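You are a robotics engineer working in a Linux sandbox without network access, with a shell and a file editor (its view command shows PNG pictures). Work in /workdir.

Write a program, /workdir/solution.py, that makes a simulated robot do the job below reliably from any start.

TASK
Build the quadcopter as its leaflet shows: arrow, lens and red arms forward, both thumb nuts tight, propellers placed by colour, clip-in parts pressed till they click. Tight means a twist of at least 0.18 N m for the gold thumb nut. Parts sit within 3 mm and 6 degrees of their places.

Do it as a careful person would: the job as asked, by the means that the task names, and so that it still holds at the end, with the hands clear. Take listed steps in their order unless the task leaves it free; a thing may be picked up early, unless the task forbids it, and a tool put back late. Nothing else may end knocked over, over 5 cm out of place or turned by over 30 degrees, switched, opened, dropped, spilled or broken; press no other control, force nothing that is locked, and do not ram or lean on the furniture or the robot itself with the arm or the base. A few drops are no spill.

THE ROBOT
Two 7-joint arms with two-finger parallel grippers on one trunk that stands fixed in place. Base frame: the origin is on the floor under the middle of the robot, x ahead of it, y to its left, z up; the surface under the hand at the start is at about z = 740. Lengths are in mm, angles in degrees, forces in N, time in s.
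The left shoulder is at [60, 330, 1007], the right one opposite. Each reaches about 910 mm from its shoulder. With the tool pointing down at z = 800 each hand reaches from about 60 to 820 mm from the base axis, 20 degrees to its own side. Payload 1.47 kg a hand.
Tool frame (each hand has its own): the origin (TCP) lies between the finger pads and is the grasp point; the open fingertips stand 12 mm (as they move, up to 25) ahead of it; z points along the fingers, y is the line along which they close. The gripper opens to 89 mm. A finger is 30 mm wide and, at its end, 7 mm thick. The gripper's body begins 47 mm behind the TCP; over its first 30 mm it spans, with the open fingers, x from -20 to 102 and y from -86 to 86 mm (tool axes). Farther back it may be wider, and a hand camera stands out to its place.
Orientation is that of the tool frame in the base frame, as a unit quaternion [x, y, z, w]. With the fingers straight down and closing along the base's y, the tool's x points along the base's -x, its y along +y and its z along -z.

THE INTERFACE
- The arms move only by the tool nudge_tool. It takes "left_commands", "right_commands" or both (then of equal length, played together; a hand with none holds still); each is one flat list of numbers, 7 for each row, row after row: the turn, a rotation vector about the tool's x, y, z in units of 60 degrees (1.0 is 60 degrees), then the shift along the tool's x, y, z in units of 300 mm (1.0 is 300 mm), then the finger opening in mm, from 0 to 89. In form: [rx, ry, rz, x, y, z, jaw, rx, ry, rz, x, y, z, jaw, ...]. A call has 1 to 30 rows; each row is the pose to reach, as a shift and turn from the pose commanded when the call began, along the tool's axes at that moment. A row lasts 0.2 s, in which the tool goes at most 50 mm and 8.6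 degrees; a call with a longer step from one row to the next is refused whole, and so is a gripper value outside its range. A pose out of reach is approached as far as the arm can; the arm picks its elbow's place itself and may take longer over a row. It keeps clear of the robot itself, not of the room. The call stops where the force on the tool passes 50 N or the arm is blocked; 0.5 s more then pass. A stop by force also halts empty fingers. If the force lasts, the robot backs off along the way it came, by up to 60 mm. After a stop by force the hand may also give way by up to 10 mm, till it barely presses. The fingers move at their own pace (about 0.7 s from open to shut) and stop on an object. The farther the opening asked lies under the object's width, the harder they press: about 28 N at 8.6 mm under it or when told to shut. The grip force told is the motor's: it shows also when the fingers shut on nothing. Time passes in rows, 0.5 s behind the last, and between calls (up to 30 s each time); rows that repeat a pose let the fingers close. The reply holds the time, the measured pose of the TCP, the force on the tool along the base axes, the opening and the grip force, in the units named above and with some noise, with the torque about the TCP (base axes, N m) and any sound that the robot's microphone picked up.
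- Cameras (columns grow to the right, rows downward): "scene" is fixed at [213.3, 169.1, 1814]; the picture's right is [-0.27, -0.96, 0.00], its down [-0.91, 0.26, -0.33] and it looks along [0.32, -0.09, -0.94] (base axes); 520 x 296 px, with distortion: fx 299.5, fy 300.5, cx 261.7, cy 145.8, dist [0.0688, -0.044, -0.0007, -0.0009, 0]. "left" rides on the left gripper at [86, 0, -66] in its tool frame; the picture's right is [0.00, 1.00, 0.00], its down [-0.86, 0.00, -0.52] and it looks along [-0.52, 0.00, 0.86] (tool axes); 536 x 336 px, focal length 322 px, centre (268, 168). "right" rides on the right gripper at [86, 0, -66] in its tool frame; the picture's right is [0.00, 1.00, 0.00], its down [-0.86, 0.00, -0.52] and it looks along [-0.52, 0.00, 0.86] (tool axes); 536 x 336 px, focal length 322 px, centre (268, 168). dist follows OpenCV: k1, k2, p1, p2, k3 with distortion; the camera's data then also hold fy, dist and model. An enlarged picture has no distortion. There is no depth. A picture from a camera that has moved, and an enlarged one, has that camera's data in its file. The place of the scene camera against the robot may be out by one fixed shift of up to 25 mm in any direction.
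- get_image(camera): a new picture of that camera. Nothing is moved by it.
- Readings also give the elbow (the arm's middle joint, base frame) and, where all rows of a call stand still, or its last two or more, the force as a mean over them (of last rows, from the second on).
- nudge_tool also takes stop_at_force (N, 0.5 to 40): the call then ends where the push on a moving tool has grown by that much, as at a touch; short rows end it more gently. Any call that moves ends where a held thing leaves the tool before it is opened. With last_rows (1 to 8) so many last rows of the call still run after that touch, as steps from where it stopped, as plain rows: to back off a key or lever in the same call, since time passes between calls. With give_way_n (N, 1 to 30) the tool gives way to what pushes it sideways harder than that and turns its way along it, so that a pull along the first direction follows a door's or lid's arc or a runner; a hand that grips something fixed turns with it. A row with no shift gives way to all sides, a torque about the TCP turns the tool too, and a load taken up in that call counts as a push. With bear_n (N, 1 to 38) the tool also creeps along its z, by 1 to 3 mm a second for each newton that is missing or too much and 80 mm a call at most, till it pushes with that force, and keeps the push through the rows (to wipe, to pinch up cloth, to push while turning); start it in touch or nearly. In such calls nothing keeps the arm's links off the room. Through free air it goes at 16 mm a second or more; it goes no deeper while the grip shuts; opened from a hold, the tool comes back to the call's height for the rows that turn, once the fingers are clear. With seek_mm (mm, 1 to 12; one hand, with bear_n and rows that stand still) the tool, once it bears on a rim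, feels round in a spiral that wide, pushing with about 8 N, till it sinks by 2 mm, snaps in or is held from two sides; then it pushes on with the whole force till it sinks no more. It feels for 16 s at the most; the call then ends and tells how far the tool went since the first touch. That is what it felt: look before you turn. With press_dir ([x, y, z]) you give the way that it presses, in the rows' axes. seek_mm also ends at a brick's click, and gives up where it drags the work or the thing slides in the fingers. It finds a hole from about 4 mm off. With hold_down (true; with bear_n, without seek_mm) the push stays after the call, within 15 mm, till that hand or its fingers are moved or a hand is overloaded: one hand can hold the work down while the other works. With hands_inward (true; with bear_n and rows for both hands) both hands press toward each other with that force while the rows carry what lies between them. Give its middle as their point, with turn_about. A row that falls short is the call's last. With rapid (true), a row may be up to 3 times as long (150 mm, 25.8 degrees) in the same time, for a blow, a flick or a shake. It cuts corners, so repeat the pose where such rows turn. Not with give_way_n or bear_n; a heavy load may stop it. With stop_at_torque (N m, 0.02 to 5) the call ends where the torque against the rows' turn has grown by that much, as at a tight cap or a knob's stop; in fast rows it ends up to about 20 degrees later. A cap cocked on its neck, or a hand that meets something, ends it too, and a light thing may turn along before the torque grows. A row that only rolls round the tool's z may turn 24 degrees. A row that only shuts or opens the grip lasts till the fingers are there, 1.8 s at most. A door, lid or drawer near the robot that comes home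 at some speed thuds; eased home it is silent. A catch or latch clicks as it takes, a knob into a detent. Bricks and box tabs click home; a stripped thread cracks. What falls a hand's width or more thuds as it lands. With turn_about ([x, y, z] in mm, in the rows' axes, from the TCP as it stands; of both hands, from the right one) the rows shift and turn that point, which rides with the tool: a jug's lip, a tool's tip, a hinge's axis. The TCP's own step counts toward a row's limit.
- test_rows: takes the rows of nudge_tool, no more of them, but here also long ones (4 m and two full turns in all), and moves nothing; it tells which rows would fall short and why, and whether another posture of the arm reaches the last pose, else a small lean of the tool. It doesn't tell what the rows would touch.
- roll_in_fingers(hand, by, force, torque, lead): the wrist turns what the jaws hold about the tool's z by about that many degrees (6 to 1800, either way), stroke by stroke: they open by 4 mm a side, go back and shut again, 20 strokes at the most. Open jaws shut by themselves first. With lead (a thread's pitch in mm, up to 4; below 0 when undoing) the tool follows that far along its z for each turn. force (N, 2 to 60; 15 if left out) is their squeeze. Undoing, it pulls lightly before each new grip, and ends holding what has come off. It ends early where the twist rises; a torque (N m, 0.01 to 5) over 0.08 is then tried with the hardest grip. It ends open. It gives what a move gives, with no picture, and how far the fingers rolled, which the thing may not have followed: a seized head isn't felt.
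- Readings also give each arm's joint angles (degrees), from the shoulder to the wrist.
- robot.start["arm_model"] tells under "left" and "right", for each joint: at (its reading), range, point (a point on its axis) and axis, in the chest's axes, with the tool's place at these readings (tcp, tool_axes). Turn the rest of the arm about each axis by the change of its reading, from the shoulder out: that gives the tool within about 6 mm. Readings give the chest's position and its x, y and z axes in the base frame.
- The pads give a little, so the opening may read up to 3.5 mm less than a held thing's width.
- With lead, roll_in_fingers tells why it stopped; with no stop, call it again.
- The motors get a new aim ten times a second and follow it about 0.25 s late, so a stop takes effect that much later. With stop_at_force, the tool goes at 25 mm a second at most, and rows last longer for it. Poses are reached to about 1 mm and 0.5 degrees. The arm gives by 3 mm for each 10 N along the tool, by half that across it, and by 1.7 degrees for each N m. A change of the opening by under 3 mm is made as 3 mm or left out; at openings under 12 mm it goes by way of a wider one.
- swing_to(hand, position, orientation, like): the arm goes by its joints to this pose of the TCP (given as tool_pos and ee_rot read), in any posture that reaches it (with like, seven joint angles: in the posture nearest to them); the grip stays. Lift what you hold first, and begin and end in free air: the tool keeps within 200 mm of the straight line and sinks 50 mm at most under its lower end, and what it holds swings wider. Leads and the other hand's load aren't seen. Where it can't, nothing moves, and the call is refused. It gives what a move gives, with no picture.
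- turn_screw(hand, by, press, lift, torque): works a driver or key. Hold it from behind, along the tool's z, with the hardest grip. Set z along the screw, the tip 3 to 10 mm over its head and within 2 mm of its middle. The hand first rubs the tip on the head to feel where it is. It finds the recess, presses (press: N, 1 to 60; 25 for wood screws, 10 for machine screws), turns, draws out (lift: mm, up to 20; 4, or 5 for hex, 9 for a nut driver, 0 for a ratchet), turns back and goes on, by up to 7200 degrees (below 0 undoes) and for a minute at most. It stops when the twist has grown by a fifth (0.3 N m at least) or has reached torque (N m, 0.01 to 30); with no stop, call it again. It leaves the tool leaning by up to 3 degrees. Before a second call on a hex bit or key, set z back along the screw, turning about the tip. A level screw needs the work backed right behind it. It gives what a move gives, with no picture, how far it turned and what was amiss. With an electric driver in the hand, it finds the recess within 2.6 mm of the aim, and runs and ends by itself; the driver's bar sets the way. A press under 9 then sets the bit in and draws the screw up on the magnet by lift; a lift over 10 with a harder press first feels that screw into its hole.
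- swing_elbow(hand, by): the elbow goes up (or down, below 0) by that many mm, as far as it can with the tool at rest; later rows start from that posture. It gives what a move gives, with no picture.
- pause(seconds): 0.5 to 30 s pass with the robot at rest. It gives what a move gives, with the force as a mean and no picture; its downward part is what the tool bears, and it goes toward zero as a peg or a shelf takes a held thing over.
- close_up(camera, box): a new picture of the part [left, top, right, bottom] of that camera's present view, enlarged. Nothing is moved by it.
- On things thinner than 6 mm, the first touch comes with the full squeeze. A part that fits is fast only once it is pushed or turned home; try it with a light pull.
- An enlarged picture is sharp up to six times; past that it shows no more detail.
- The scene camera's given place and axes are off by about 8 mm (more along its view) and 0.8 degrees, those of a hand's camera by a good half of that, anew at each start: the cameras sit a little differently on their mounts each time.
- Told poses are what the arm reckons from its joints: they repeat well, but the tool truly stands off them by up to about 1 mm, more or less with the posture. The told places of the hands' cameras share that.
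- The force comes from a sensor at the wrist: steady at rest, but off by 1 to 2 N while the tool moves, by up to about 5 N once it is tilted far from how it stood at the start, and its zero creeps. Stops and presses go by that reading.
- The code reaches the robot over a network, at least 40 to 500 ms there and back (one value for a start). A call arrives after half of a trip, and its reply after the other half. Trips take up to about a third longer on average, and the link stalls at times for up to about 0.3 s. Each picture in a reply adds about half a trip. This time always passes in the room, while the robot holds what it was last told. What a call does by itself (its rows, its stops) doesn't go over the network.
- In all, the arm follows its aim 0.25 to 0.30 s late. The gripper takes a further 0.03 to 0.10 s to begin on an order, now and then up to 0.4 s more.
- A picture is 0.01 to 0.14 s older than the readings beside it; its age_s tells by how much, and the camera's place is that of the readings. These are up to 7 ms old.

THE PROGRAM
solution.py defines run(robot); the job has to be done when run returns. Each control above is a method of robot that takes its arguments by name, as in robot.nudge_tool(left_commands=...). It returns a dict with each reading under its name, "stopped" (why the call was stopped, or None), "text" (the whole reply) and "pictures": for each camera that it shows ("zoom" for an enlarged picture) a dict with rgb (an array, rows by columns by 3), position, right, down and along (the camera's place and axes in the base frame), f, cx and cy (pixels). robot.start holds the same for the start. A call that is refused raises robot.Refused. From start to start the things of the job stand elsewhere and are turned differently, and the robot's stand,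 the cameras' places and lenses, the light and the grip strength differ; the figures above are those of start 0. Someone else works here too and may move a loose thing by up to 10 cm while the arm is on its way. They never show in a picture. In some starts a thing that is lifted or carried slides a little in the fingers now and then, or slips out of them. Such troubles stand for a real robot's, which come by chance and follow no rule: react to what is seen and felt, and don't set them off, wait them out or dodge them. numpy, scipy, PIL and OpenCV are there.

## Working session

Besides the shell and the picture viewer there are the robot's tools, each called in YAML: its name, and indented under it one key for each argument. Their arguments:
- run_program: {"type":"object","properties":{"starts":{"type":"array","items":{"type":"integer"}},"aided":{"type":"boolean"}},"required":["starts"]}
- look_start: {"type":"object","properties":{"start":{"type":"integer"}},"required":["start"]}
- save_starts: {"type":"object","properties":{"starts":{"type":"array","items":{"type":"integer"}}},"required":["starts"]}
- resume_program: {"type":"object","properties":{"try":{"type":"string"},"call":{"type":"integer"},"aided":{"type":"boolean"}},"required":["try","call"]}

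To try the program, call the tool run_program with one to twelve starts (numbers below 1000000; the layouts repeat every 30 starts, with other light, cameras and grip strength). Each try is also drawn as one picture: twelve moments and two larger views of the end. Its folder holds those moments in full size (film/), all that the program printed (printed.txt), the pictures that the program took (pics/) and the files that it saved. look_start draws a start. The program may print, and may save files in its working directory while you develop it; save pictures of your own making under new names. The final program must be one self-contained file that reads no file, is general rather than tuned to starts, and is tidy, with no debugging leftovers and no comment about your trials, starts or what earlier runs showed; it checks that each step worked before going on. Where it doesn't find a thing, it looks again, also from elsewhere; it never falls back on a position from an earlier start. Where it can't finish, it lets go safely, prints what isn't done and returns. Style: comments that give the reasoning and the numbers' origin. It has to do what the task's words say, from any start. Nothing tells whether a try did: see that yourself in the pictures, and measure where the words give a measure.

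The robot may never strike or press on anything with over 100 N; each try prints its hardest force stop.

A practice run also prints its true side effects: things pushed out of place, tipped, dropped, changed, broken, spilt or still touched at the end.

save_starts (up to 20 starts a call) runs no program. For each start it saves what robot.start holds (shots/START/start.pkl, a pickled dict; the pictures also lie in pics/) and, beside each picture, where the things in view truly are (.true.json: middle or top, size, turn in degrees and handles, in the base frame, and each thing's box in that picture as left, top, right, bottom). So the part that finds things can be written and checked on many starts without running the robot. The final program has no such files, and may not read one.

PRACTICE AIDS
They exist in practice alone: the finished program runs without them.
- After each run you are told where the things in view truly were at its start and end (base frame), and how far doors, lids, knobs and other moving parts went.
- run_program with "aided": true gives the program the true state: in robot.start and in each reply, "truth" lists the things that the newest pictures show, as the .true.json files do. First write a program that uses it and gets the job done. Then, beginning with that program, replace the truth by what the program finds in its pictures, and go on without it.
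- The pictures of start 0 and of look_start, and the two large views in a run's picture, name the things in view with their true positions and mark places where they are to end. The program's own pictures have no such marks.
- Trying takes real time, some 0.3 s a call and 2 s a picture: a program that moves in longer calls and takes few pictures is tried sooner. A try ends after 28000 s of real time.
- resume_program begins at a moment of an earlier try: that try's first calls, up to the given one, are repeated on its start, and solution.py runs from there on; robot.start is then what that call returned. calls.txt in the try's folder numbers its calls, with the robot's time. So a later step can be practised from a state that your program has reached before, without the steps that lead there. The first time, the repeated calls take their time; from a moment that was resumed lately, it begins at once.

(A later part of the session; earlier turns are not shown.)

```bash
cd /workdir && wc -l src/*.py && ls runs | tail -20 && cat tools/lg.sh
```

```text
   193 src/a_geometry.py
   210 src/b_parts.py
   350 src/c_vision.py
   220 src/d_motion.py
   172 src/e_bench.py
   314 src/f_plans.py
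   284 src/g_handling.py
   376 src/h_job.py
  2119 total
007_start8
007_start9
008_start0
009_start1
010_start1
011_start24
012_start11
012_start13
012_start2
012_start3
012_start5
012_start7
013_start24
014_start24
015_start24
016_start24
017_start60
017_start62
017_start67
017_start69
#!/bin/bash
# lg.sh RUN_START from to [width]: log lines between two robot times
d=$(ls -d /workdir/runs/${1/_/_start}); awk -v a=$2 -v b=$3 '$1+0>=a && $1+0<=b' $d/log.txt | sed 's/  */ /g; s/\[ /[/g; s/ \]/]/g' | cut -c1-${4:-200}
```

```bash
cd /workdir && cat src/a_geometry.py src/b_parts.py
```

```text
"""Builds the quadcopter of the leaflet with two arms and their hand cameras."""
import functools
import heapq
import itertools

import cv2
import numpy as np
from scipy.optimize import least_squares
from scipy.spatial import ConvexHull, cKDTree
from scipy.spatial.transform import Rotation

# ---------------------------------------------------------------------------
# Poses are 4 x 4 matrices; lengths are in mm and angles in degrees.
# ---------------------------------------------------------------------------
X, Y, Z = np.eye(3)


def pose(p=(0, 0, 0), R=None):
    T = np.eye(4)
    T[:3, 3] = p
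    if R is not None:
        T[:3, :3] = R
    return T


def shift(x=0.0, y=0.0, z=0.0):
    return pose((x, y, z))


def turn(axis, degrees):
    return pose(R=cv2.Rodrigues(np.radians(degrees) * unit(axis))[0])


def inv(T):
    return pose(-T[:3, :3].T @ T[:3, 3], T[:3, :3].T)


def carry(T, points):
    return np.asarray(points, float) @ T[:3, :3].T + T[:3, 3]


def norm(v):
    return np.linalg.norm(v, axis=-1)


def unit(v):
    v = np.asarray(v, float)
    return v / np.maximum(norm(v), 1e-12)[..., None]


def twist(T):
    """A pose as six numbers: rotation vector (radians), then shift."""
    return np.r_[Rotation.from_matrix(T[:3, :3]).as_rotvec(), T[:3, 3]]


def untwist(v):
    return pose(v[3:], cv2.Rodrigues(np.array(v[:3], float))[0])


def angle_between(a, b):
    return np.degrees(np.arccos(np.clip(unit(a) @ unit(b), -1, 1)))


def gap(A, B):
    """Distance and angle between two poses."""
    v = twist(inv(A) @ B)
    return norm(v[3:]), np.degrees(norm(v[:3]))


def heading(v):
    return np.degrees(np.arctan2(v[1], v[0]))


def wrap(degrees):
    return (degrees + 180) % 360 - 180


def turned_about(T, point, rotation):
    """T turned about a point, by a rotation given in the outer frame."""
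    return pose(point) @ rotation @ pose(-np.asarray(point)) @ T


def swing(a, b):
    """The least rotation that takes direction a to direction b."""
    axis = np.cross(unit(a), unit(b))
    if norm(axis) < 1e-9:
        axis = np.cross(a, X if abs(unit(a)[0]) < 0.9 else Y)
    return turn(axis, angle_between(a, b))


def blend(A, B, share):
    v = twist(inv(A) @ B)
    return A @ untwist(v * share)


class Shape:
    """A union of convex solids, each given as (colour, corner points).

    It serves the vision (outlines and what hides them) and the planning
    (what a finger would touch) alike.
    """

    def __init__(self, solids):
        self.solids = [(colour, np.asarray(points, float)) for colour, points in solids]
        self.colours = [colour for colour, _ in solids]
        planes, self.first, samples = [], [], []
        for index, (_, points) in enumerate(self.solids):
            hull = ConvexHull(points)
            self.first.append(sum(map(len, planes)))
            _, faces = np.unique(hull.equations.round(4), axis=0, return_index=True)
            planes.append(hull.equations[faces])
            for i, neighbours in enumerate(hull.neighbors):
                for k, j in enumerate(neighbours):
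                    n1, n2 = hull.equations[i, :3], hull.equations[j, :3]
                    if j < i or n1 @ n2 > 0.9999:
                        continue
                    a, b = points[np.delete(hull.simplices[i], k)]
                    count = max(1, round(norm(b - a) / 2.0))
                    samples += [np.r_[a + (b - a) * (m + 0.5) / count, unit(b - a), n1, n2,
                                      norm(b - a) / count, index] for m in range(count)]
        self.planes = np.vstack(planes).astype(np.float32)
        # One row for every 2 mm of edge: place, direction, both faces' normals, length, solid.
        self.edges = np.array(samples)
        self.points = np.vstack([points for _, points in self.solids])
        self.low, self.high = self.points.min(0), self.points.max(0)
        self.middle = (self.low + self.high) / 2
        self.radius = norm(self.points - self.middle).max()
        probes = np.vstack([self.points, self.edges[:, :3]])
        self.probes = probes[np.unique(np.round(probes / 2), axis=0, return_index=True)[1]]

    def cast(self, eye, rays):
        """For each ray from the eye: distance to the first solid hit (or inf) and its index."""
        slope = rays.astype(np.float32) @ self.planes[:, :3].T
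        slope[np.abs(slope) < 1e-7] = 1e-7
        along = -(self.planes[:, :3] @ eye + self.planes[:, 3]).astype(np.float32) / slope
        enter = np.maximum.reduceat(np.where(slope < 0, along, -np.inf), self.first, axis=1)
        leave = np.minimum.reduceat(np.where(slope > 0, along, np.inf), self.first, axis=1)
        enter = np.where((enter < leave) & (enter > 0), enter, np.inf)
        return enter.min(1), enter.argmin(1)

    def clearance(self, points):
        """A lower bound of each point's distance from the shape; negative inside."""
        heights = points.astype(np.float32) @ self.planes[:, :3].T + self.planes[:, 3]
        return np.maximum.reduceat(heights, self.first, axis=1).min(1)


def room(shape, T, others, enough=8.0):
    """The least distance from a shape at T to any of the other (shape, pose) pairs, up to enough."""
    least = enough
    for other, place in others:
        into = inv(place) @ T
        if norm(carry(into, shape.middle) - other.middle) < shape.radius + other.radius + least:
            for solid, points in ((other, carry(into, shape.probes)), (shape, carry(inv(into), other.probes))):
                near = points[np.all((points > solid.low - least) & (points < solid.high + least), axis=1)]
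                if len(near):
                    least = min(least, float(solid.clearance(near).min()))
    return least


def lowest(shape, T):
    return carry(T, shape.points)[:, 2].min()


def prism(outline, z0, z1):
    return [(x, y, z) for x, y in outline for z in (z0, z1)]


def rectangle(width, length, x=0.0, y=0.0, corner=0.0):
    """Outline of a rectangle, with rounded corners of that radius."""
    if not corner:
        return [(x + a * width / 2, y + b * length / 2) for a in (-1, 1) for b in (-1, 1)]
    return [(x + a * (width / 2 - corner + corner * np.cos(t)), y + b * (length / 2 - corner + corner * np.sin(t)))
            for a in (-1, 1) for b in (-1, 1) for t in np.radians([0, 30, 60, 90])]


def circle(diameter, x=0.0, y=0.0, sides=20):
    # The polygon is made a little larger, so that it is as often outside the circle as inside.
    r = diameter / 2 * (1 + (np.pi / sides) ** 2 / 3)
    return [(x + r * np.cos(t), y + r * np.sin(t)) for t in np.arange(sides) * 2 * np.pi / sides]


def bevelled(outline, z0, z1, bevel):
    """A prism whose top edge is broken by that much."""
    outline = np.array(outline)
    middle, half = outline.mean(0), np.ptp(outline, axis=0) / 2
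    return prism(outline, z0, z1 - bevel) + prism(middle + (outline - middle) * (1 - bevel / half), z1, z1)[::2]


def walls(width, length, thickness, z0, z1, y=0.0):
    """The four walls of an open teal frame with these outer measures."""
    return [("teal", prism(outline, z0, z1)) for s in (-1, 1) for outline in (
        rectangle(thickness, length, s * (width - thickness) / 2, y),
        rectangle(width, thickness, 0, y + s * (length - thickness) / 2))]


# ---------------------------------------------------------------------------
# The kit. All measures were taken from enlarged pictures of its parts. Each part's z points up
# and its y forward when it is in place, and its origin lies in its underside.
# ---------------------------------------------------------------------------
def disc(diameter, z, x=0.0, y=0.0):
    """A hole's mouth, as a flat mark."""
    return "hole", prism(circle(diameter, x, y, 12), z, z + 0.02)


def level(outline, z):
    return [(x, y, z) for x, y in outline]


def hub_solids():
    plate = [prism(outline, 8.6, 12) for outline in (
        rectangle(79.8, 60), rectangle(59.7, 131.7, corner=4), rectangle(37.7, 204.6, 0, 2.5, 4))]
    plate += [carry(turn(Z, a), prism(rectangle(29.7, 137.6, corner=4), 8.6, 12)) for a in (45, -45)]
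    pins = [carry(turn(Z, a), prism(circle(5, r, 0, 8), 12, 29)) for a in (45, 135, 225, 315) for r in (37.5, 58.5)]
    studs = [prism(circle(6, 0, y, 8), 12, 48.5) for y in (-56, 56)]
    return ([("black", solid) for solid in plate] + [("steel", solid) for solid in pins + studs]
            + walls(36.55, 36.55, 1.85, 12, 17.3) + walls(32.7, 28.5, 2.95, 12, 21.5, 90)
            + [("teal", prism(circle(17.7, 0, -87), 12, 33.2)), disc(8.3, 33.2, 0, -87),
               ("white", prism([(-8.3, 25.8), (8.3, 25.8), (0, 44.5)], 12, 12.8)),
               ("foot", prism(rectangle(14, 186), 0, 8.6))])


def arm_solids(colour):
    """x runs outward; the holes at -62.5 and -41.5 go on the pins, the motor stands at 50."""
    beam = prism([(-34.6, -9), (-34.6, 9)], 15, 34) + prism([(38, -9), (38, 9)], 22.6, 34)
    dots = [("copper", carry(shift(50) @ turn(Z, a), prism(circle(3.9, 8.85, 0, 10), 52.4, 52.42))) for a in range(0, 360, 60)]
    return [(colour, prism(rectangle(35.2, 21.9, -52.2, 0, 2), 12.1, 34)), (colour, beam),
            (colour, prism(circle(31.6, 50), 23.5, 34)), ("foot", prism(rectangle(8, 10, 51), 0, 23.5)),
            ("steel", prism(circle(26, 50), 34, 37.6)), ("black", prism(circle(27.4, 50), 37.6, 48.9)),
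            ("pale", prism(circle(27.4, 50), 48.9, 49.7) + level(circle(22.7, 50), 52.4)),
            ("steel", prism(circle(5, 50, 0, 8), 52.4, 62)), disc(5.7, 34, -62.5), disc(5.7, 34, -41.5)] + dots


BLADE_LEVEL = 5.25  # 2 mm under the middle of a propeller's hub, which alone tells its top from its underside


def propeller_solids(colour, hand):
    """The blades lie along x; hand is the sense of their pitch."""
    stations = [(7, 6.6, 4), (13, 9.2, 4.6), (20, 16.1, 6.3), (28, 18.5, 5.5), (40, 16.4, 3.6), (58, 11.1, 1.6),
                (76, 5.9, 0.7)]  # radius, chord, rise across the chord
    cuts = [[(r, u * chord / 2, BLADE_LEVEL + hand * u * rise / 2 + v / 2) for u in (-1, 1) for v in (-1, 1)]
            for r, chord, rise in stations]
    blades = [(colour, carry(turn(Z, a), cuts[i] + cuts[i + 1])) for a in (0, 180) for i in range(len(cuts) - 1)]
    return [(colour, bevelled(circle(15.6), 0, 14.5, 0.3)), disc(5.2, 14.5), disc(5.2, -0.02)] + blades


def plate_solids():
    corners = [(45.9, 43.5), (44.2, 47), (17.3, 66.8), (14.3, 67.8)]
    outline = [(a * x, b * y) for a in (-1, 1) for b in (-1, 1) for x, y in corners]
    return [("black", prism(outline, 0, 3))] + walls(41.05, 74.9, 3.1, 3, 14)


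def controller_solids():
    return [("dark", bevelled(rectangle(32, 32, corner=3), 0, 16, 1)),
            ("white", prism([(-9.2, 0.9), (9.2, 0.9), (0, 13.1)], 16, 16.02)),
            ("white", prism(rectangle(6.2, 9, 0, -3.6), 16, 16.02))]


def battery_solids():
    def piece(width, height, y0, y1):
        return carry(shift(z=13) @ turn(X, -90), prism(rectangle(width, height, corner=2), y0, y1))
    return [("gold", piece(34.3, 26.4, -27, 27)), ("black", piece(33.7, 26, 27, 33.8)),
            ("black", piece(33.7, 26, -33.8, -27))]


def camera_solids():
    lens = carry(shift(z=20.5) @ turn(X, -90), prism(circle(13.8), 10, 20.8))
    return [("blue", bevelled(rectangle(25.7, 21.7, corner=2), 0, 30.2, 1)), ("black", lens)]


def nut_solids():
    return [("gold", prism(circle(25.7), 12, 21.7)), ("gold", prism(circle(15.9), 0.2, 12)),
            disc(6.6, 21.7), disc(6.6, 0.18)]


def mast_solids():
    return [("black", prism(circle(7.5, sides=12), 1, 71) + level(circle(5.5, sides=12), 0)),
            ("black", level(circle(7.5, sides=12), 66.6) + level(circle(15.2, sides=12), 71.1)),
            ("black", prism(circle(43.6), 71.1, 81.4) + level(circle(37.7), 84.4))]


def arm_board_solids():
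    """With the block for the arms' roots and two rails for the top plate."""
    return [("wood", prism(rectangle(330, 170, corner=4), 0, 8)), ("wood", prism(rectangle(216, 42, -49, -51), 8, 20)),
            ("wood", prism(rectangle(86, 10, 111, 35), 8, 18)), ("wood", prism(rectangle(86, 10, 111, -35), 8, 18))]


def propeller_board_solids():
    """With four pegs on spacers and a holder for the mast."""
    solids = [("wood", prism(rectangle(330, 180, corner=4), 0, 8)), ("wood", prism(circle(24, 130, -60, 12), 8, 28))]
    for x in (-140, -90, -40, 10):
        solids += [("wood", prism(circle(14, x, 0, 8), 8, 14)), ("steel", prism(circle(4, x, 0, 6), 14, 25))]
    return solids


class Pinch:
    """A place where the fingers can take a part.

    middle and half give the box of the part that lies between the pads, across the line along
    which they close. cost ranks the pinches of a part; only a firm one can press the part home.
    """

    def __init__(self, middle, across, width, half, cost=0.0, firm=True):
        self.middle, self.across, self.width = np.array(middle, float), unit(across), width
        self.half, self.cost, self.firm = np.array(half, float), cost, firm


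class Kind:
    """A kind of part.

    key: the colour by which it is first noticed. rests: the part's directions that can point up
    when it lies still, the usual one first. folds: how many turns about z look the same (0 for a
    round part).
    """

    def __init__(self, name, solids, key, count, rests, folds, pinches=()):
        self.name, self.shape, self.key, self.count = name, Shape(solids), key, count
        self.rests, self.folds, self.pinches = [unit(up) for up in rests], folds, pinches


def all_round(z, width, half, cost=0.0, firm=True):
    return [Pinch((0, 0, z), carry(turn(Z, a), Y), width, (0, 0, half), cost, firm) for a in range(0, 180, 15)]


HUB_PINCHES = [Pinch((0, 0, 10.3), X, 80, (0, 15, 1.7)), Pinch((0, -84, 10.3), X, 37.7, (0, 15, 1.7), 2),
               Pinch((0, 86, 10.3), X, 37.7, (0, 15, 1.7), 2)]
PLATE_PINCHES = ([Pinch((0, y, 9), X, 41, (0, 15, 5), abs(y) / 25) for y in (0, -14, 14, -28, 28)]
                 + [Pinch((x, 0, 9), Y, 75, (8, 0, 5), 0.5 + abs(x) / 25) for x in (0, -13, 13)]
                 + [Pinch((0, y, 1.5), Z, 3, (12, 8, 0), 2, False) for y in (-58, 58)])
ARM_PINCHES = ([Pinch((x, 0, 27), Y, 18, (15, 0, 6), cost) for x, cost in ((-16, 0), (0, 0.3), (16, 0.6))]
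               + [Pinch((-52, 0, 25), Y, 22, (15, 0, 9), 0.8), Pinch((-52, 0, 23), Z, 22, (15, 9, 0), 1, False),
                  Pinch((0, 0, 26), Z, 16.5, (15, 9, 0), 1, False), Pinch((50, 0, 28.7), Y, 31.6, (0, 0, 5), 1.5, False)])
PROPELLER_PINCHES = ([Pinch((0, 0, 7.3), Y, 15.6, (0, 0, 7)), Pinch((0, 0, 7.3), Z, 14.5, (6, 6, 0), 1, False)]
                     + [Pinch((x, 0, BLADE_LEVEL), Y, 18.5, (4, 0, 1), 2, False) for x in (-33, 33)]
                     + [Pinch((x, 0, BLADE_LEVEL), Z, 5, (12, 6, 0), 2, False) for x in (-45, 45)])
BATTERY_PINCHES = ([Pinch((0, y, 17), X, 34.3, (0, 12, 7), abs(y) / 20) for y in (0, -12, 12, -24, 24)]
                   + [Pinch((0, 0, 17), Y, 67.6, (12, 0, 7), 0.6), Pinch((0, 0, 13), Z, 26.4, (14, 20, 0), 1, False)])
NUT_PINCHES = all_round(16.9, 25.7, 4.8) + all_round(5.5, 15.9, 5.3, 0.5, False)
CAMERA_PINCHES = [Pinch((0, 0, 21), X, 25.7, (0, 9, 8)), Pinch((0, 5, 20.5), Y, 31.7, (6, 0, 6), 1.5),
                  Pinch((0, 0, 15.1), Z, 30.2, (10, 9, 0), 1, False)]
MAST_PINCHES = all_round(76.3, 43.6, 5) + all_round(40, 7.5, 15, 1, False)
CONTROLLER_PINCHES = [Pinch((0, 0, 11), X, 32, (0, 13, 4)), Pinch((0, 0, 11), Y, 32, (13, 0, 4)),
                      Pinch((0, 0, 8), Z, 16, (13, 13, 0), 1, False)]

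ARM_BOARD = Kind("arm board", arm_board_solids(), "wood", 1, [Z], 2)
PROPELLER_BOARD = Kind("propeller board", propeller_board_solids(), "wood", 1, [Z], 2)
HUB = Kind("hub plate", hub_solids(), "teal", 1, [Z], 1, HUB_PINCHES)
PLATE = Kind("top plate", plate_solids(), "teal", 1, [Z], 2, PLATE_PINCHES)
RED_ARM = Kind("red arm", arm_solids("red"), "red", 2, [Z, Y, -Y], 1, ARM_PINCHES)
WHITE_ARM = Kind("white arm", arm_solids("white"), "white", 2, [Z, Y, -Y], 1, ARM_PINCHES)
ORANGE = Kind("orange propeller", propeller_solids("orange", -1), "orange", 2, [Z, Y, -Z], 2, PROPELLER_PINCHES)
GREEN = Kind("green propeller", propeller_solids("green", 1), "green", 2, [Z, Y, -Z], 2, PROPELLER_PINCHES)
BATTERY = Kind("battery", battery_solids(), "gold", 1, [Z, X], 2, BATTERY_PINCHES)
NUT = Kind("thumb nut", nut_solids(), "gold", 2, [Z, -Z, X], 0, NUT_PINCHES)
CAMERA = Kind("nose camera", camera_solids(), "blue", 1, [Z, X, -X, Y, -Y, -Z], 1, CAMERA_PINCHES)
MAST = Kind("GPS mast", mast_solids(), "black", 1, [X, (1, 0, 0.25), -Z], 0, MAST_PINCHES)
CONTROLLER = Kind("flight controller", controller_solids(), "white", 1, [Z], 1, CONTROLLER_PINCHES)
PROPELLERS, ARMS = [ORANGE, GREEN], [RED_ARM, WHITE_ARM]
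# Large things come first, so that their pixels are not taken for small ones.
PARTS = [HUB, PLATE, RED_ARM, WHITE_ARM, ORANGE, GREEN, BATTERY, NUT, CAMERA, MAST, CONTROLLER]
BOARDS = [ARM_BOARD, PROPELLER_BOARD]


# ---------------------------------------------------------------------------
# The hand, in the tool frame
# ---------------------------------------------------------------------------
LENS = pose((86.4, 0, -66.1), Rotation.from_matrix([[0, -0.8559, -0.5171], [1, 0, 0], [0, -0.5171, 0.8559]]).as_matrix())


def tip_reach(opening):
    """How far the fingertips stand ahead of the TCP; felt by touching the bench."""
    return float(np.interp(opening, [0, 20, 35, 50, 70, 89], [24.6, 25, 24.3, 22.5, 18.2, 12]))


def finger_solids(opening):
    """Pad, its backing and the links of both fingers."""
    tip, half = tip_reach(opening), opening / 2
    elbow = np.interp(opening, [0, 20, 89], [56, 62, 88]), np.interp(opening, [0, 20, 89], [-38, -42, -68])
    solids = []
    for s in (-1, 1):
        solids += [prism(rectangle(30, 7, 0, s * (half + 3.5)), tip - 40, tip),
                   prism(rectangle(18, 6.5, 0, s * (half + 10.2)), tip - 40, tip - 8),
                   prism(rectangle(30, 17, 0, s * (half + 8.5)), tip - 54, tip - 39),
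                   [(x, s * y, z) for x in (-11, 11) for y, z in (
                       (half + 17, tip - 42), (half + 5, tip - 50), elbow, (50, -88))]]
    return [("black", solid) for solid in solids]


def hand_solids(opening):
    """The fingers, the gripper's body with its plug, the camera on its stalk, and the wrist."""
    body = level(rectangle(44, 106), -46) + level(rectangle(76, 100), -155)
    stalk = prism(rectangle(36, 30, 88), -92, -50) + level(rectangle(10, 12, 35), -140)
    return finger_solids(opening) + [("body", solid) for solid in (
        body, stalk, prism(rectangle(30, 32, -42), -118, -82), prism(circle(100, sides=8), -290, -155))]


@functools.lru_cache(maxsize=None)
def fingers(opening):
    return Shape(finger_solids(opening))


@functools.lru_cache(maxsize=None)
def whole_hand(opening):
    return Shape(hand_solids(opening))
```

```bash
cd /workdir && cat src/c_vision.py
```

```text
# ---------------------------------------------------------------------------
# Vision
# ---------------------------------------------------------------------------
def ramp(value, zero, one):
    return np.clip((value - zero) / (one - zero), 0, 1)


def band(value, low, high, soft):
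    return np.minimum(ramp(value, low - soft, low + soft), ramp(value, high + soft, high - soft))


# How much a pixel looks like each material, from its hue (degrees), its saturation and its
# brightness, all taken after the bench's grey has been scaled to (1, 1, 1).
LOOKS = {
    "teal": lambda h, s, v: band(h, 160, 196, 5) * ramp(s, 0.18, 0.34) * ramp(v, 0.2, 0.35),
    "green": lambda h, s, v: band(h, 95, 158, 5) * ramp(s, 0.14, 0.3) * ramp(v, 0.2, 0.35),
    "blue": lambda h, s, v: band(h, 203, 245, 5) * ramp(s, 0.25, 0.42) * ramp(v, 0.2, 0.35),
    "red": lambda h, s, v: band(wrap(h), -25, 8, 4) * ramp(s, 0.3, 0.5) * ramp(v, 0.2, 0.35),
    "orange": lambda h, s, v: band(wrap(h), 7, 26, 3) * ramp(s, 0.3, 0.5) * ramp(v, 0.5, 0.8),
    "copper": lambda h, s, v: band(h, 12, 55, 5) * ramp(s, 0.2, 0.35) * ramp(v, 0.25, 0.4),
    "gold": lambda h, s, v: band(h, 30, 62, 4) * ramp(s + np.clip(h - 34, 0, 12) / 30, 0.6, 0.72) * ramp(v, 0.25, 0.4),
    "white": lambda h, s, v: ramp(s, 0.3, 0.18) * ramp(v, 1.1, 1.3),
    "pale": lambda h, s, v: ramp(s, 0.42, 0.3) * ramp(v, 0.3, 0.55),
    "black": lambda h, s, v: ramp(v, 0.62, 0.42) * ramp(s * v, 0.2, 0.12),
    "dark": lambda h, s, v: ramp(v, 1.15, 0.7) * ramp(s * v, 0.2, 0.12),
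    "wood": lambda h, s, v: band(h, 24, 42, 3) * band(s, 0.25, 0.58, 0.04) * ramp(v, 0.3, 0.5),
    "paper": lambda h, s, v: band(h, 15, 60, 5) * band(s, 0.07, 0.26, 0.02) * ramp(v, 0.8, 1.0),
    "hole": lambda h, s, v: ramp(v, 1.2, 0.7),
    # White as it may look anywhere, also in the shadow of the hand.
    "lit": lambda h, s, v: ramp(s, 0.35, 0.2) * (0.6 * ramp(v, 0.25, 0.45) + 0.4 * ramp(v, 1.1, 1.3)),
}
# Greys: whether they are brighter or darker than what lies round them.
NEUTRAL = {"white": 1, "black": -1, "dark": -1, "hole": -1, "pale": 0}
# What a pixel of that colour counts when a whole part is matched; unlisted colours count 1.
TELLING = {"black": 0.6, "dark": 0.4, "pale": 0, "copper": 0, "hole": 0, "steel": 0, "foot": 0}


class Picture:
    """A picture with the pose of its camera (axes: right, down, along)."""

    def __init__(self, data, correction, grey):
        self.f, self.centre = data["f"], np.array([data["cx"], data["cy"]])
        axes = np.array([data["right"], data["down"], data["along"]]).T
        self.told = pose(data["position"], Rotation.from_matrix(axes).as_matrix())
        self.camera, self.tool = self.told @ correction, self.told @ inv(LENS)
        self.raw, self.size = data["rgb"], np.array(data["rgb"].shape[1::-1])
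        self.hands, self.blockers = [], []  # (shape, pose) of the fingers, and of all else that may hide a part
        self.balance(grey)

    def balance(self, grey):
        self.rgb = self.raw.astype(np.float32) / np.float32(grey)
        self.smooth = cv2.GaussianBlur(self.rgb, (0, 0), 0.8)
        self.hsv = cv2.split(cv2.cvtColor(self.smooth, cv2.COLOR_RGB2HSV))
        self.maps = {}

    def likeness(self, colour):
        if colour not in self.maps:
            self.maps[colour] = LOOKS[colour](*self.hsv).astype(np.float32)
        return self.maps[colour]

    def project(self, points):
        """Pixels (counted so that the first pixel's middle is 0) and depths of base-frame points."""
        local = carry(inv(self.camera), points)
        depth = np.maximum(local[..., 2], 1e-3)
        return local[..., :2] / depth[..., None] * self.f + self.centre - 0.5, depth

    def rays(self, pixels):
        flat = (np.asarray(pixels, float) + 0.5 - self.centre) / self.f
        return unit(np.concatenate([flat, np.ones_like(flat[..., :1])], -1)) @ self.camera[:3, :3].T

    def on_level(self, pixels, z):
        rays, eye = self.rays(pixels), self.camera[:3, 3]
        return eye + rays * ((z - eye[2]) / rays[..., 2:])

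    def shows(self, pixels, margin=0):
        return np.all((pixels >= margin) & (pixels <= self.size - 1 - margin), axis=-1)


def sample(image, pixels):
    pixels = pixels.astype(np.float32)
    return cv2.remap(image, pixels[..., 0], pixels[..., 1], cv2.INTER_LINEAR, borderMode=cv2.BORDER_REPLICATE)


def in_the_way(other, shape, into, eye):
    """Whether the ball round another shape can hide any of this one; into leads to the other's frame."""
    sight, aside = shape.middle - eye, carry(inv(into), other.middle) - eye
    share = np.clip(aside @ sight / (sight @ sight), 0, 1)
    return norm(aside - share * sight) < other.radius + share * shape.radius


def outline(shape, T, picture):
    """The points of a shape where the picture should show a change of colour.

    These are the rims of its solids as seen from the camera. Two rays, just inside and just
    outside each, tell whether it is in view and which colours meet there. White sides lie in
    shade and look like the bench, so of white solids the rims of the lit faces are taken.
    """
    eye, colours = carry(inv(T), picture.camera[:3, 3]), np.array(shape.colours)
    edges = shape.edges
    normals = edges[:, 6:12].reshape(-1, 2, 3)
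    counts = ((edges[:, None, :3] - eye) * normals).sum(2) < 0
    white = colours[edges[:, 13].astype(int)] == "white"
    counts[white] &= normals[white] @ T[2, :3] > 0.6
    rim = (counts[:, 0] != counts[:, 1]) & picture.shows(picture.project(carry(T, edges[:, :3]))[0], 3)
    edges, white, face = edges[rim], white[rim], counts[rim].argmax(1)
    near, far = (normals[rim][np.arange(len(edges)), k] for k in (face, 1 - face))
    view = edges[:, :3] - eye
    across = np.cross(unit(view), edges[:, 3:6])
    length = edges[:, 12] * norm(across)
    outward = far - near * (near * far).sum(1, keepdims=True)
    across = unit(across) * np.sign((across * outward).sum(1))[:, None]
    rays = unit(np.vstack([view - 0.2 * across, view + 0.2 * across]))
    reach, solid = shape.cast(eye, rays)
    colour = np.where(np.isfinite(reach), colours[solid], "")
    own = colours[edges[:, 13].astype(int)]
    count, distance = len(edges), norm(view)
    drops = white & (np.abs(((eye + rays[count:] * np.minimum(reach[count:], 1e4)[:, None] - edges[:, :3]) * near).sum(1)) > 0.05)
    keep = (colour[:count] == own) & (reach[:count] > distance - 8) & ((colour[count:] != own) | drops)
    keep &= np.isin(own, list(LOOKS)) & (length > 0.1) & (reach[count:] > distance - 1.5)
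    index = np.flatnonzero(keep)
    for other, place in picture.hands + picture.blockers:
        into = inv(place) @ T
        if not len(index) or not in_the_way(other, shape, into, eye):
            continue
        # A wider berth here: the other thing's place is known less well than the shape itself.
        beside = unit(np.vstack([view[index] + s * 0.8 * across[index] for s in (-1, 1)]))
        hidden = other.cast(carry(into, eye), beside @ into[:3, :3].T)[0].reshape(2, -1).min(0)
        index = index[hidden > distance[index] - 1]
    return edges[index, :3], across[index], length[index], own[index], colour[count:][index]


def find_edges(shape, T, picture, reach):
    """Seeks each point of the outline within reach (mm) across its edge.

    A find is a plane through the camera in which the point has to lie. Returned are the points
    (shape's frame), the planes' normals (base frame), each point's length of edge and how
    clearly it was found (0 to 1).
    """
    points, across, length, inside, outside = outline(shape, T, picture)
    if not len(points):
        return points, across, length, length
    pixels, depth = picture.project(carry(T, points))
    normal = unit(picture.project(carry(T, points + 0.1 * across))[0] - pixels)
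    tangent = normal[:, ::-1] * (1, -1)
    scale = picture.f / np.median(depth)
    half = int(np.clip(reach * scale, 3, 60))
    side = int(np.clip(0.6 * scale, 2, 4))
    steps = np.arange(-half - side, half + side + 1)
    line = pixels[:, None] + steps[None, :, None] * normal[:, None]
    offsets = [t * tangent[:, None] * np.clip(0.4 * scale, 0.7, 2.5) for t in (-1, 0, 1)]
    # The square root evens out the contrast of dark and bright edges.
    profile = np.sqrt(sum(sample(picture.smooth, line + offset) for offset in offsets) / 3 + 0.02)
    slope = norm(profile[:, side + 1:1 - side] - profile[:, side - 1:-side - 1])
    fits = np.zeros_like(slope)
    for colour, beyond in set(zip(inside, outside)):
        rows = (inside == colour) & (outside == beyond)
        like = sample(picture.likeness("lit" if colour == "white" else colour), line[rows])
        within, without = like[:, :-2 * side], like[:, 2 * side:]
        if colour in NEUTRAL:
            # Greys can't be told from the bench by their hue; the step's sign has to serve.
            step = (profile[rows, :-2 * side] - profile[rows, 2 * side:]).mean(2) * NEUTRAL[colour]
            fits[rows] = within * (ramp(step, 0.0, 0.06) if NEUTRAL[colour] else 1)
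            if colour == "white":
                fits[rows] = np.maximum(fits[rows], within * ramp(without, 0.3, 0.1))
        else:
            fits[rows] = within * (1 - 0.85 * without)
        if beyond in LOOKS and beyond != "white":
            fits[rows] *= 0.3 + 0.7 * sample(picture.likeness(beyond), line[rows])[:, 2 * side:]
    peak = np.zeros_like(slope, bool)
    peak[:, 1:-1] = (slope[:, 1:-1] >= slope[:, :-2]) & (slope[:, 1:-1] > slope[:, 2:])
    clear = peak * fits * slope / (slope + 0.03) * ramp(slope, 0.01, 0.025) * picture.shows(line[:, side:-side], 1)
    best = np.clip((clear * (1 - 0.5 * (steps[side:-side] / half) ** 2)).argmax(1), 1, 2 * half - 1)
    rows = np.arange(len(points))
    a, b, c = (slope[rows, best + k] for k in (-1, 0, 1))
    found = pixels + normal * (best - half + np.clip(0.5 * (a - c) / np.minimum(a - 2 * b + c, -1e-6), -1, 1))[:, None]
    planes = unit(np.cross(picture.rays(found - tangent), picture.rays(found + tangent)))
    planes *= np.sign((planes * (across @ T[:3, :3].T)).sum(1))[:, None]
    return points, planes, length, clear[rows, best]


class Fit:
    """A fitted pose: T, its information matrix (shape's frame), and the length and share of
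    the outline that lies on edges of the pictures."""

    def __init__(self, T, information, matched, expected):
        self.T, self.information = T, information
        self.matched, self.share = matched, matched / max(expected, 1e-6)
        self.merit = self.share * np.sqrt(matched)


def stiffness(degrees, mm):
    """Information matrix of a pose that is known to within these spreads (one or three each)."""
    return np.diag(np.r_[np.radians(degrees) * np.ones(3), mm * np.ones(3)] ** -2.0)


def fit_pose(shape, T, pictures, prior, reaches=(4, 2, 1)):
    """Moves the shape from T until its outline lies on the pictures' edges.

    prior is the information matrix of the first T, in the shape's frame.
    """
    # Blur makes a part look a little fatter or thinner, which would pass for nearness. So how far
    # all edges lie out, counted in their spreads, is a seventh unknown.
    first, swell, known = T, 0.0, np.diag([0.0] * 6 + [0.5])
    known[:6, :6] = prior
    for reach in reaches:
        finds = [(picture, find_edges(shape, T, picture, reach)) for picture in pictures]
        points, planes, length, clear = (np.concatenate([find[k] for _, find in finds]) for k in range(4))
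        eyes = np.vstack([np.tile(picture.camera[:3, 3], (len(find[0]), 1)) for picture, find in finds])
        pixel = np.concatenate([norm(carry(T, find[0]) - picture.camera[:3, 3]) / picture.f for picture, find in finds])
        # An edge is good to a third of a pixel, and the models to about 0.15 mm; the errors
        # along 10 mm of one edge are taken to be one and the same.
        spread = np.hypot(0.15, 0.35 * pixel)
        for soften in (0.5, 0.3, 0.15, 0.08):
            miss = ((carry(T, points) - eyes) * planes).sum(1) + swell * spread
            local = planes @ T[:3, :3]
            J = np.c_[np.cross(points, local), local, spread]
            weight = clear * length / 10 / spread ** 2 / (1 + (miss / (1.5 * spread + soften * reach)) ** 2) ** 2
            information = (J.T * weight) @ J
            step = np.linalg.solve(information + known, -(J.T * weight) @ miss - known @ np.r_[twist(inv(first) @ T), swell])
            T, swell = T @ untwist(step[:6]), np.clip(swell + step[6], -1.5, 1.5)
    miss = ((carry(T, points) - eyes) * planes).sum(1) + swell * spread
    matched = (length * ramp(clear, 0.05, 0.3) * ramp(np.abs(miss), 3.5 * spread, 2 * spread)).sum()
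    information = information[:6, :6] - np.outer(information[6, :6], information[6, :6]) / (information + known)[6, 6]
    return Fit(T, information, matched, length.sum())


def paint(shape, T, picture, scale, values, canvas, origin=(0, 0)):
    """Draws a shape's solids, lowest first, each with the value of its colour."""
    eye = picture.camera[:3, 3]
    corners = [carry(T, points) for _, points in shape.solids]
    ends = np.cumsum([len(points) for points in corners])
    pixels = np.split((picture.project(np.vstack(corners))[0] + 0.5) * scale - 0.5 - origin, ends[:-1])
    toward = unit(unit(eye - T[:3, 3]) + 2 * Z)
    for i in np.argsort([points.mean(0) @ toward for points in corners]):
        if shape.colours[i] in values:
            hull = cv2.convexHull(np.clip(pixels[i] * 16, -1e6, 1e6).astype(np.int32))
            cv2.fillConvexPoly(canvas, hull, values[shape.colours[i]], shift=4)
    return canvas


def cover(picture, items, margin):
    """Mask of the pixels that these (shape, pose) pairs hide, widened by margin pixels."""
    mask = np.zeros(picture.size[::-1], np.uint8)
    for shape, T in items:
        if carry(inv(picture.camera) @ T, shape.middle)[2] > 20:
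            paint(shape, T, picture, 1.0, dict.fromkeys(shape.colours, 1), mask)
    return cv2.dilate(mask, np.ones((2 * margin + 1,) * 2, np.uint8))


def lying(kind, up, yaw, x, y, floor):
    """The pose of a part that rests on the floor with its middle over (x, y)."""
    T = turn(Z, yaw) @ swing(up, Z)
    T[:3, 3] = np.array([x, y, 0]) - carry(T, kind.shape.middle)
    T[2, 3] += floor - carry(T, kind.shape.points)[:, 2].min()
    return T


def match_coarse(kind, picture, spot, radius, floor, hidden, rests):
    """Tries a kind in all its rests and headings within radius of a spot.

    Each try is drawn and slid over the picture's colours at 1.5 mm to the pixel. Returned are
    (score, pose, rest's number), best first; a score is the area in mm2 that fits less the area
    that doesn't.
    """
    centre, depth = picture.project(np.array([spot[0], spot[1], floor + 15]))
    scale = min(1.0, depth / picture.f / 1.5)
    mm = depth / picture.f / scale
    slack, half = int(radius / mm) + 1, int(kind.shape.radius * 1.2 / mm) + 4
    origin = np.round((centre + 0.5) * scale - 0.5) - half
    colours = [colour for colour in dict.fromkeys(kind.shape.colours) if TELLING.get(colour, 1)]
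    values = {colour: colours.index(colour) + 1 if colour in colours else 255 for colour in kind.shape.colours}
    window = np.float32([[scale, 0, (scale - 1) / 2 - origin[0] + slack], [0, scale, (scale - 1) / 2 - origin[1] + slack]])
    votes = []
    for colour in colours:
        vote = (2 * picture.likeness(colour) - 0.8) * (1 - hidden) * np.float32(TELLING.get(colour, 1))
        vote = cv2.blur(vote, (round(1 / scale),) * 2)
        votes.append(cv2.warpAffine(vote, window, (2 * (half + slack) + 1,) * 2))
    tries = []
    for number, up in enumerate(rests):
        upright = abs(up[2]) > 0.99
        span = 360 if not upright else 360 / kind.folds if kind.folds else 1
        for yaw in np.arange(0, span, np.clip(400 / kind.shape.radius, 5, 15)):
            T = lying(kind, up, yaw, spot[0], spot[1], floor)
            labels = paint(kind.shape, T, picture, scale, values, np.zeros((2 * half + 1,) * 2, np.uint8), origin)
            x, y, w, h = cv2.boundingRect(labels)
            if not w:
                continue
            score = sum(cv2.matchTemplate(vote[y:y + h + 2 * slack, x:x + w + 2 * slack],
                                          (labels[y:y + h, x:x + w] == i + 1).astype(np.float32), cv2.TM_CCORR)
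                        for i, vote in enumerate(votes))
            _, best, _, place = cv2.minMaxLoc(score)
            middle = carry(T, kind.shape.middle)
            moved = picture.on_level(picture.project(middle)[0] + (np.array(place) - slack) / scale, middle[2])
            tries.append((best * mm ** 2, pose(moved - middle) @ T, number))
    return sorted(tries, key=lambda entry: -entry[0])


def loose_prior(T, degrees, mm, height):
    """Information of a pose whose height is known better than its place on the bench."""
    up = T[2, :3]
    prior = stiffness(degrees, mm)
    prior[3:, 3:] += np.outer(up, up) / height ** 2
    return prior


def recognise(kind, pictures, spot, radius, floor, hidden, rests):
    """The best fit of a kind near a spot, or None. The first picture is the one searched."""
    tries = match_coarse(kind, pictures[0], spot, radius, floor, hidden, rests)
    best, taken = None, []
    for score, T, rest in tries:
        if score < 0.55 * tries[0][0] or score < 20 or len(taken) >= 7:
            break
        alike = [other for other, number in taken if number == rest]
        if len(alike) >= 2 or any(gap(T, other)[1] < 40 for other in alike):
            continue
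        taken.append((T, rest))
        fit = fit_pose(kind.shape, T, pictures[:1], loose_prior(T, 6, 8, 3), (6, 4, 2))
        if fit.share > 0.25:
            fit = fit_pose(kind.shape, fit.T, pictures, loose_prior(T, 8, 8, 6), (7, 4, 2, 1))
        # An unusual rest has to fit clearly better than the usual one.
        fit.merit *= 0.95 if rest else 1
        if best is None or fit.merit > best.merit:
            best = fit
    return best


def patches(mask):
    """The pixels of each connected patch of a mask, as rows of (column, row)."""
    count, labels, stats, _ = cv2.connectedComponentsWithStats(mask)
    return [np.argwhere(labels == i)[:, ::-1] for i in range(1, count) if stats[i, cv2.CC_STAT_AREA] > 15]


def spots_of(kind, picture, hidden, floor):
    """Places on the bench where the picture shows a patch of a kind's key colour."""
    mm = (picture.camera[2, 3] - floor) / picture.f
    mask = ((picture.likeness(kind.key) > 0.5) & (hidden == 0)).astype(np.uint8)
    spots = []
    for pixels in patches(cv2.morphologyEx(mask, cv2.MORPH_CLOSE, np.ones((int(4 / mm) + 1,) * 2, np.uint8))):
        # At least a hundredth of the square round the part, at most what three of them could cover.
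        if max(40, 0.04 * kind.shape.radius ** 2 * (kind in BOARDS)) < len(pixels) * mm ** 2 < 3 * kind.shape.radius ** 2:
            spots.append(picture.on_level(pixels.mean(0), floor + 15))
    return spots


def bench_grey(pictures):
    """The colour of the bare bench, which fills most of any picture from above."""
    rgb = np.vstack([picture.raw[::4, ::4].reshape(-1, 3) for picture in pictures]).astype(float)
    return np.median(rgb[(np.ptp(rgb, axis=1) < 0.25 * rgb.max(1)) & (rgb.max(1) > 70)], axis=0)
```

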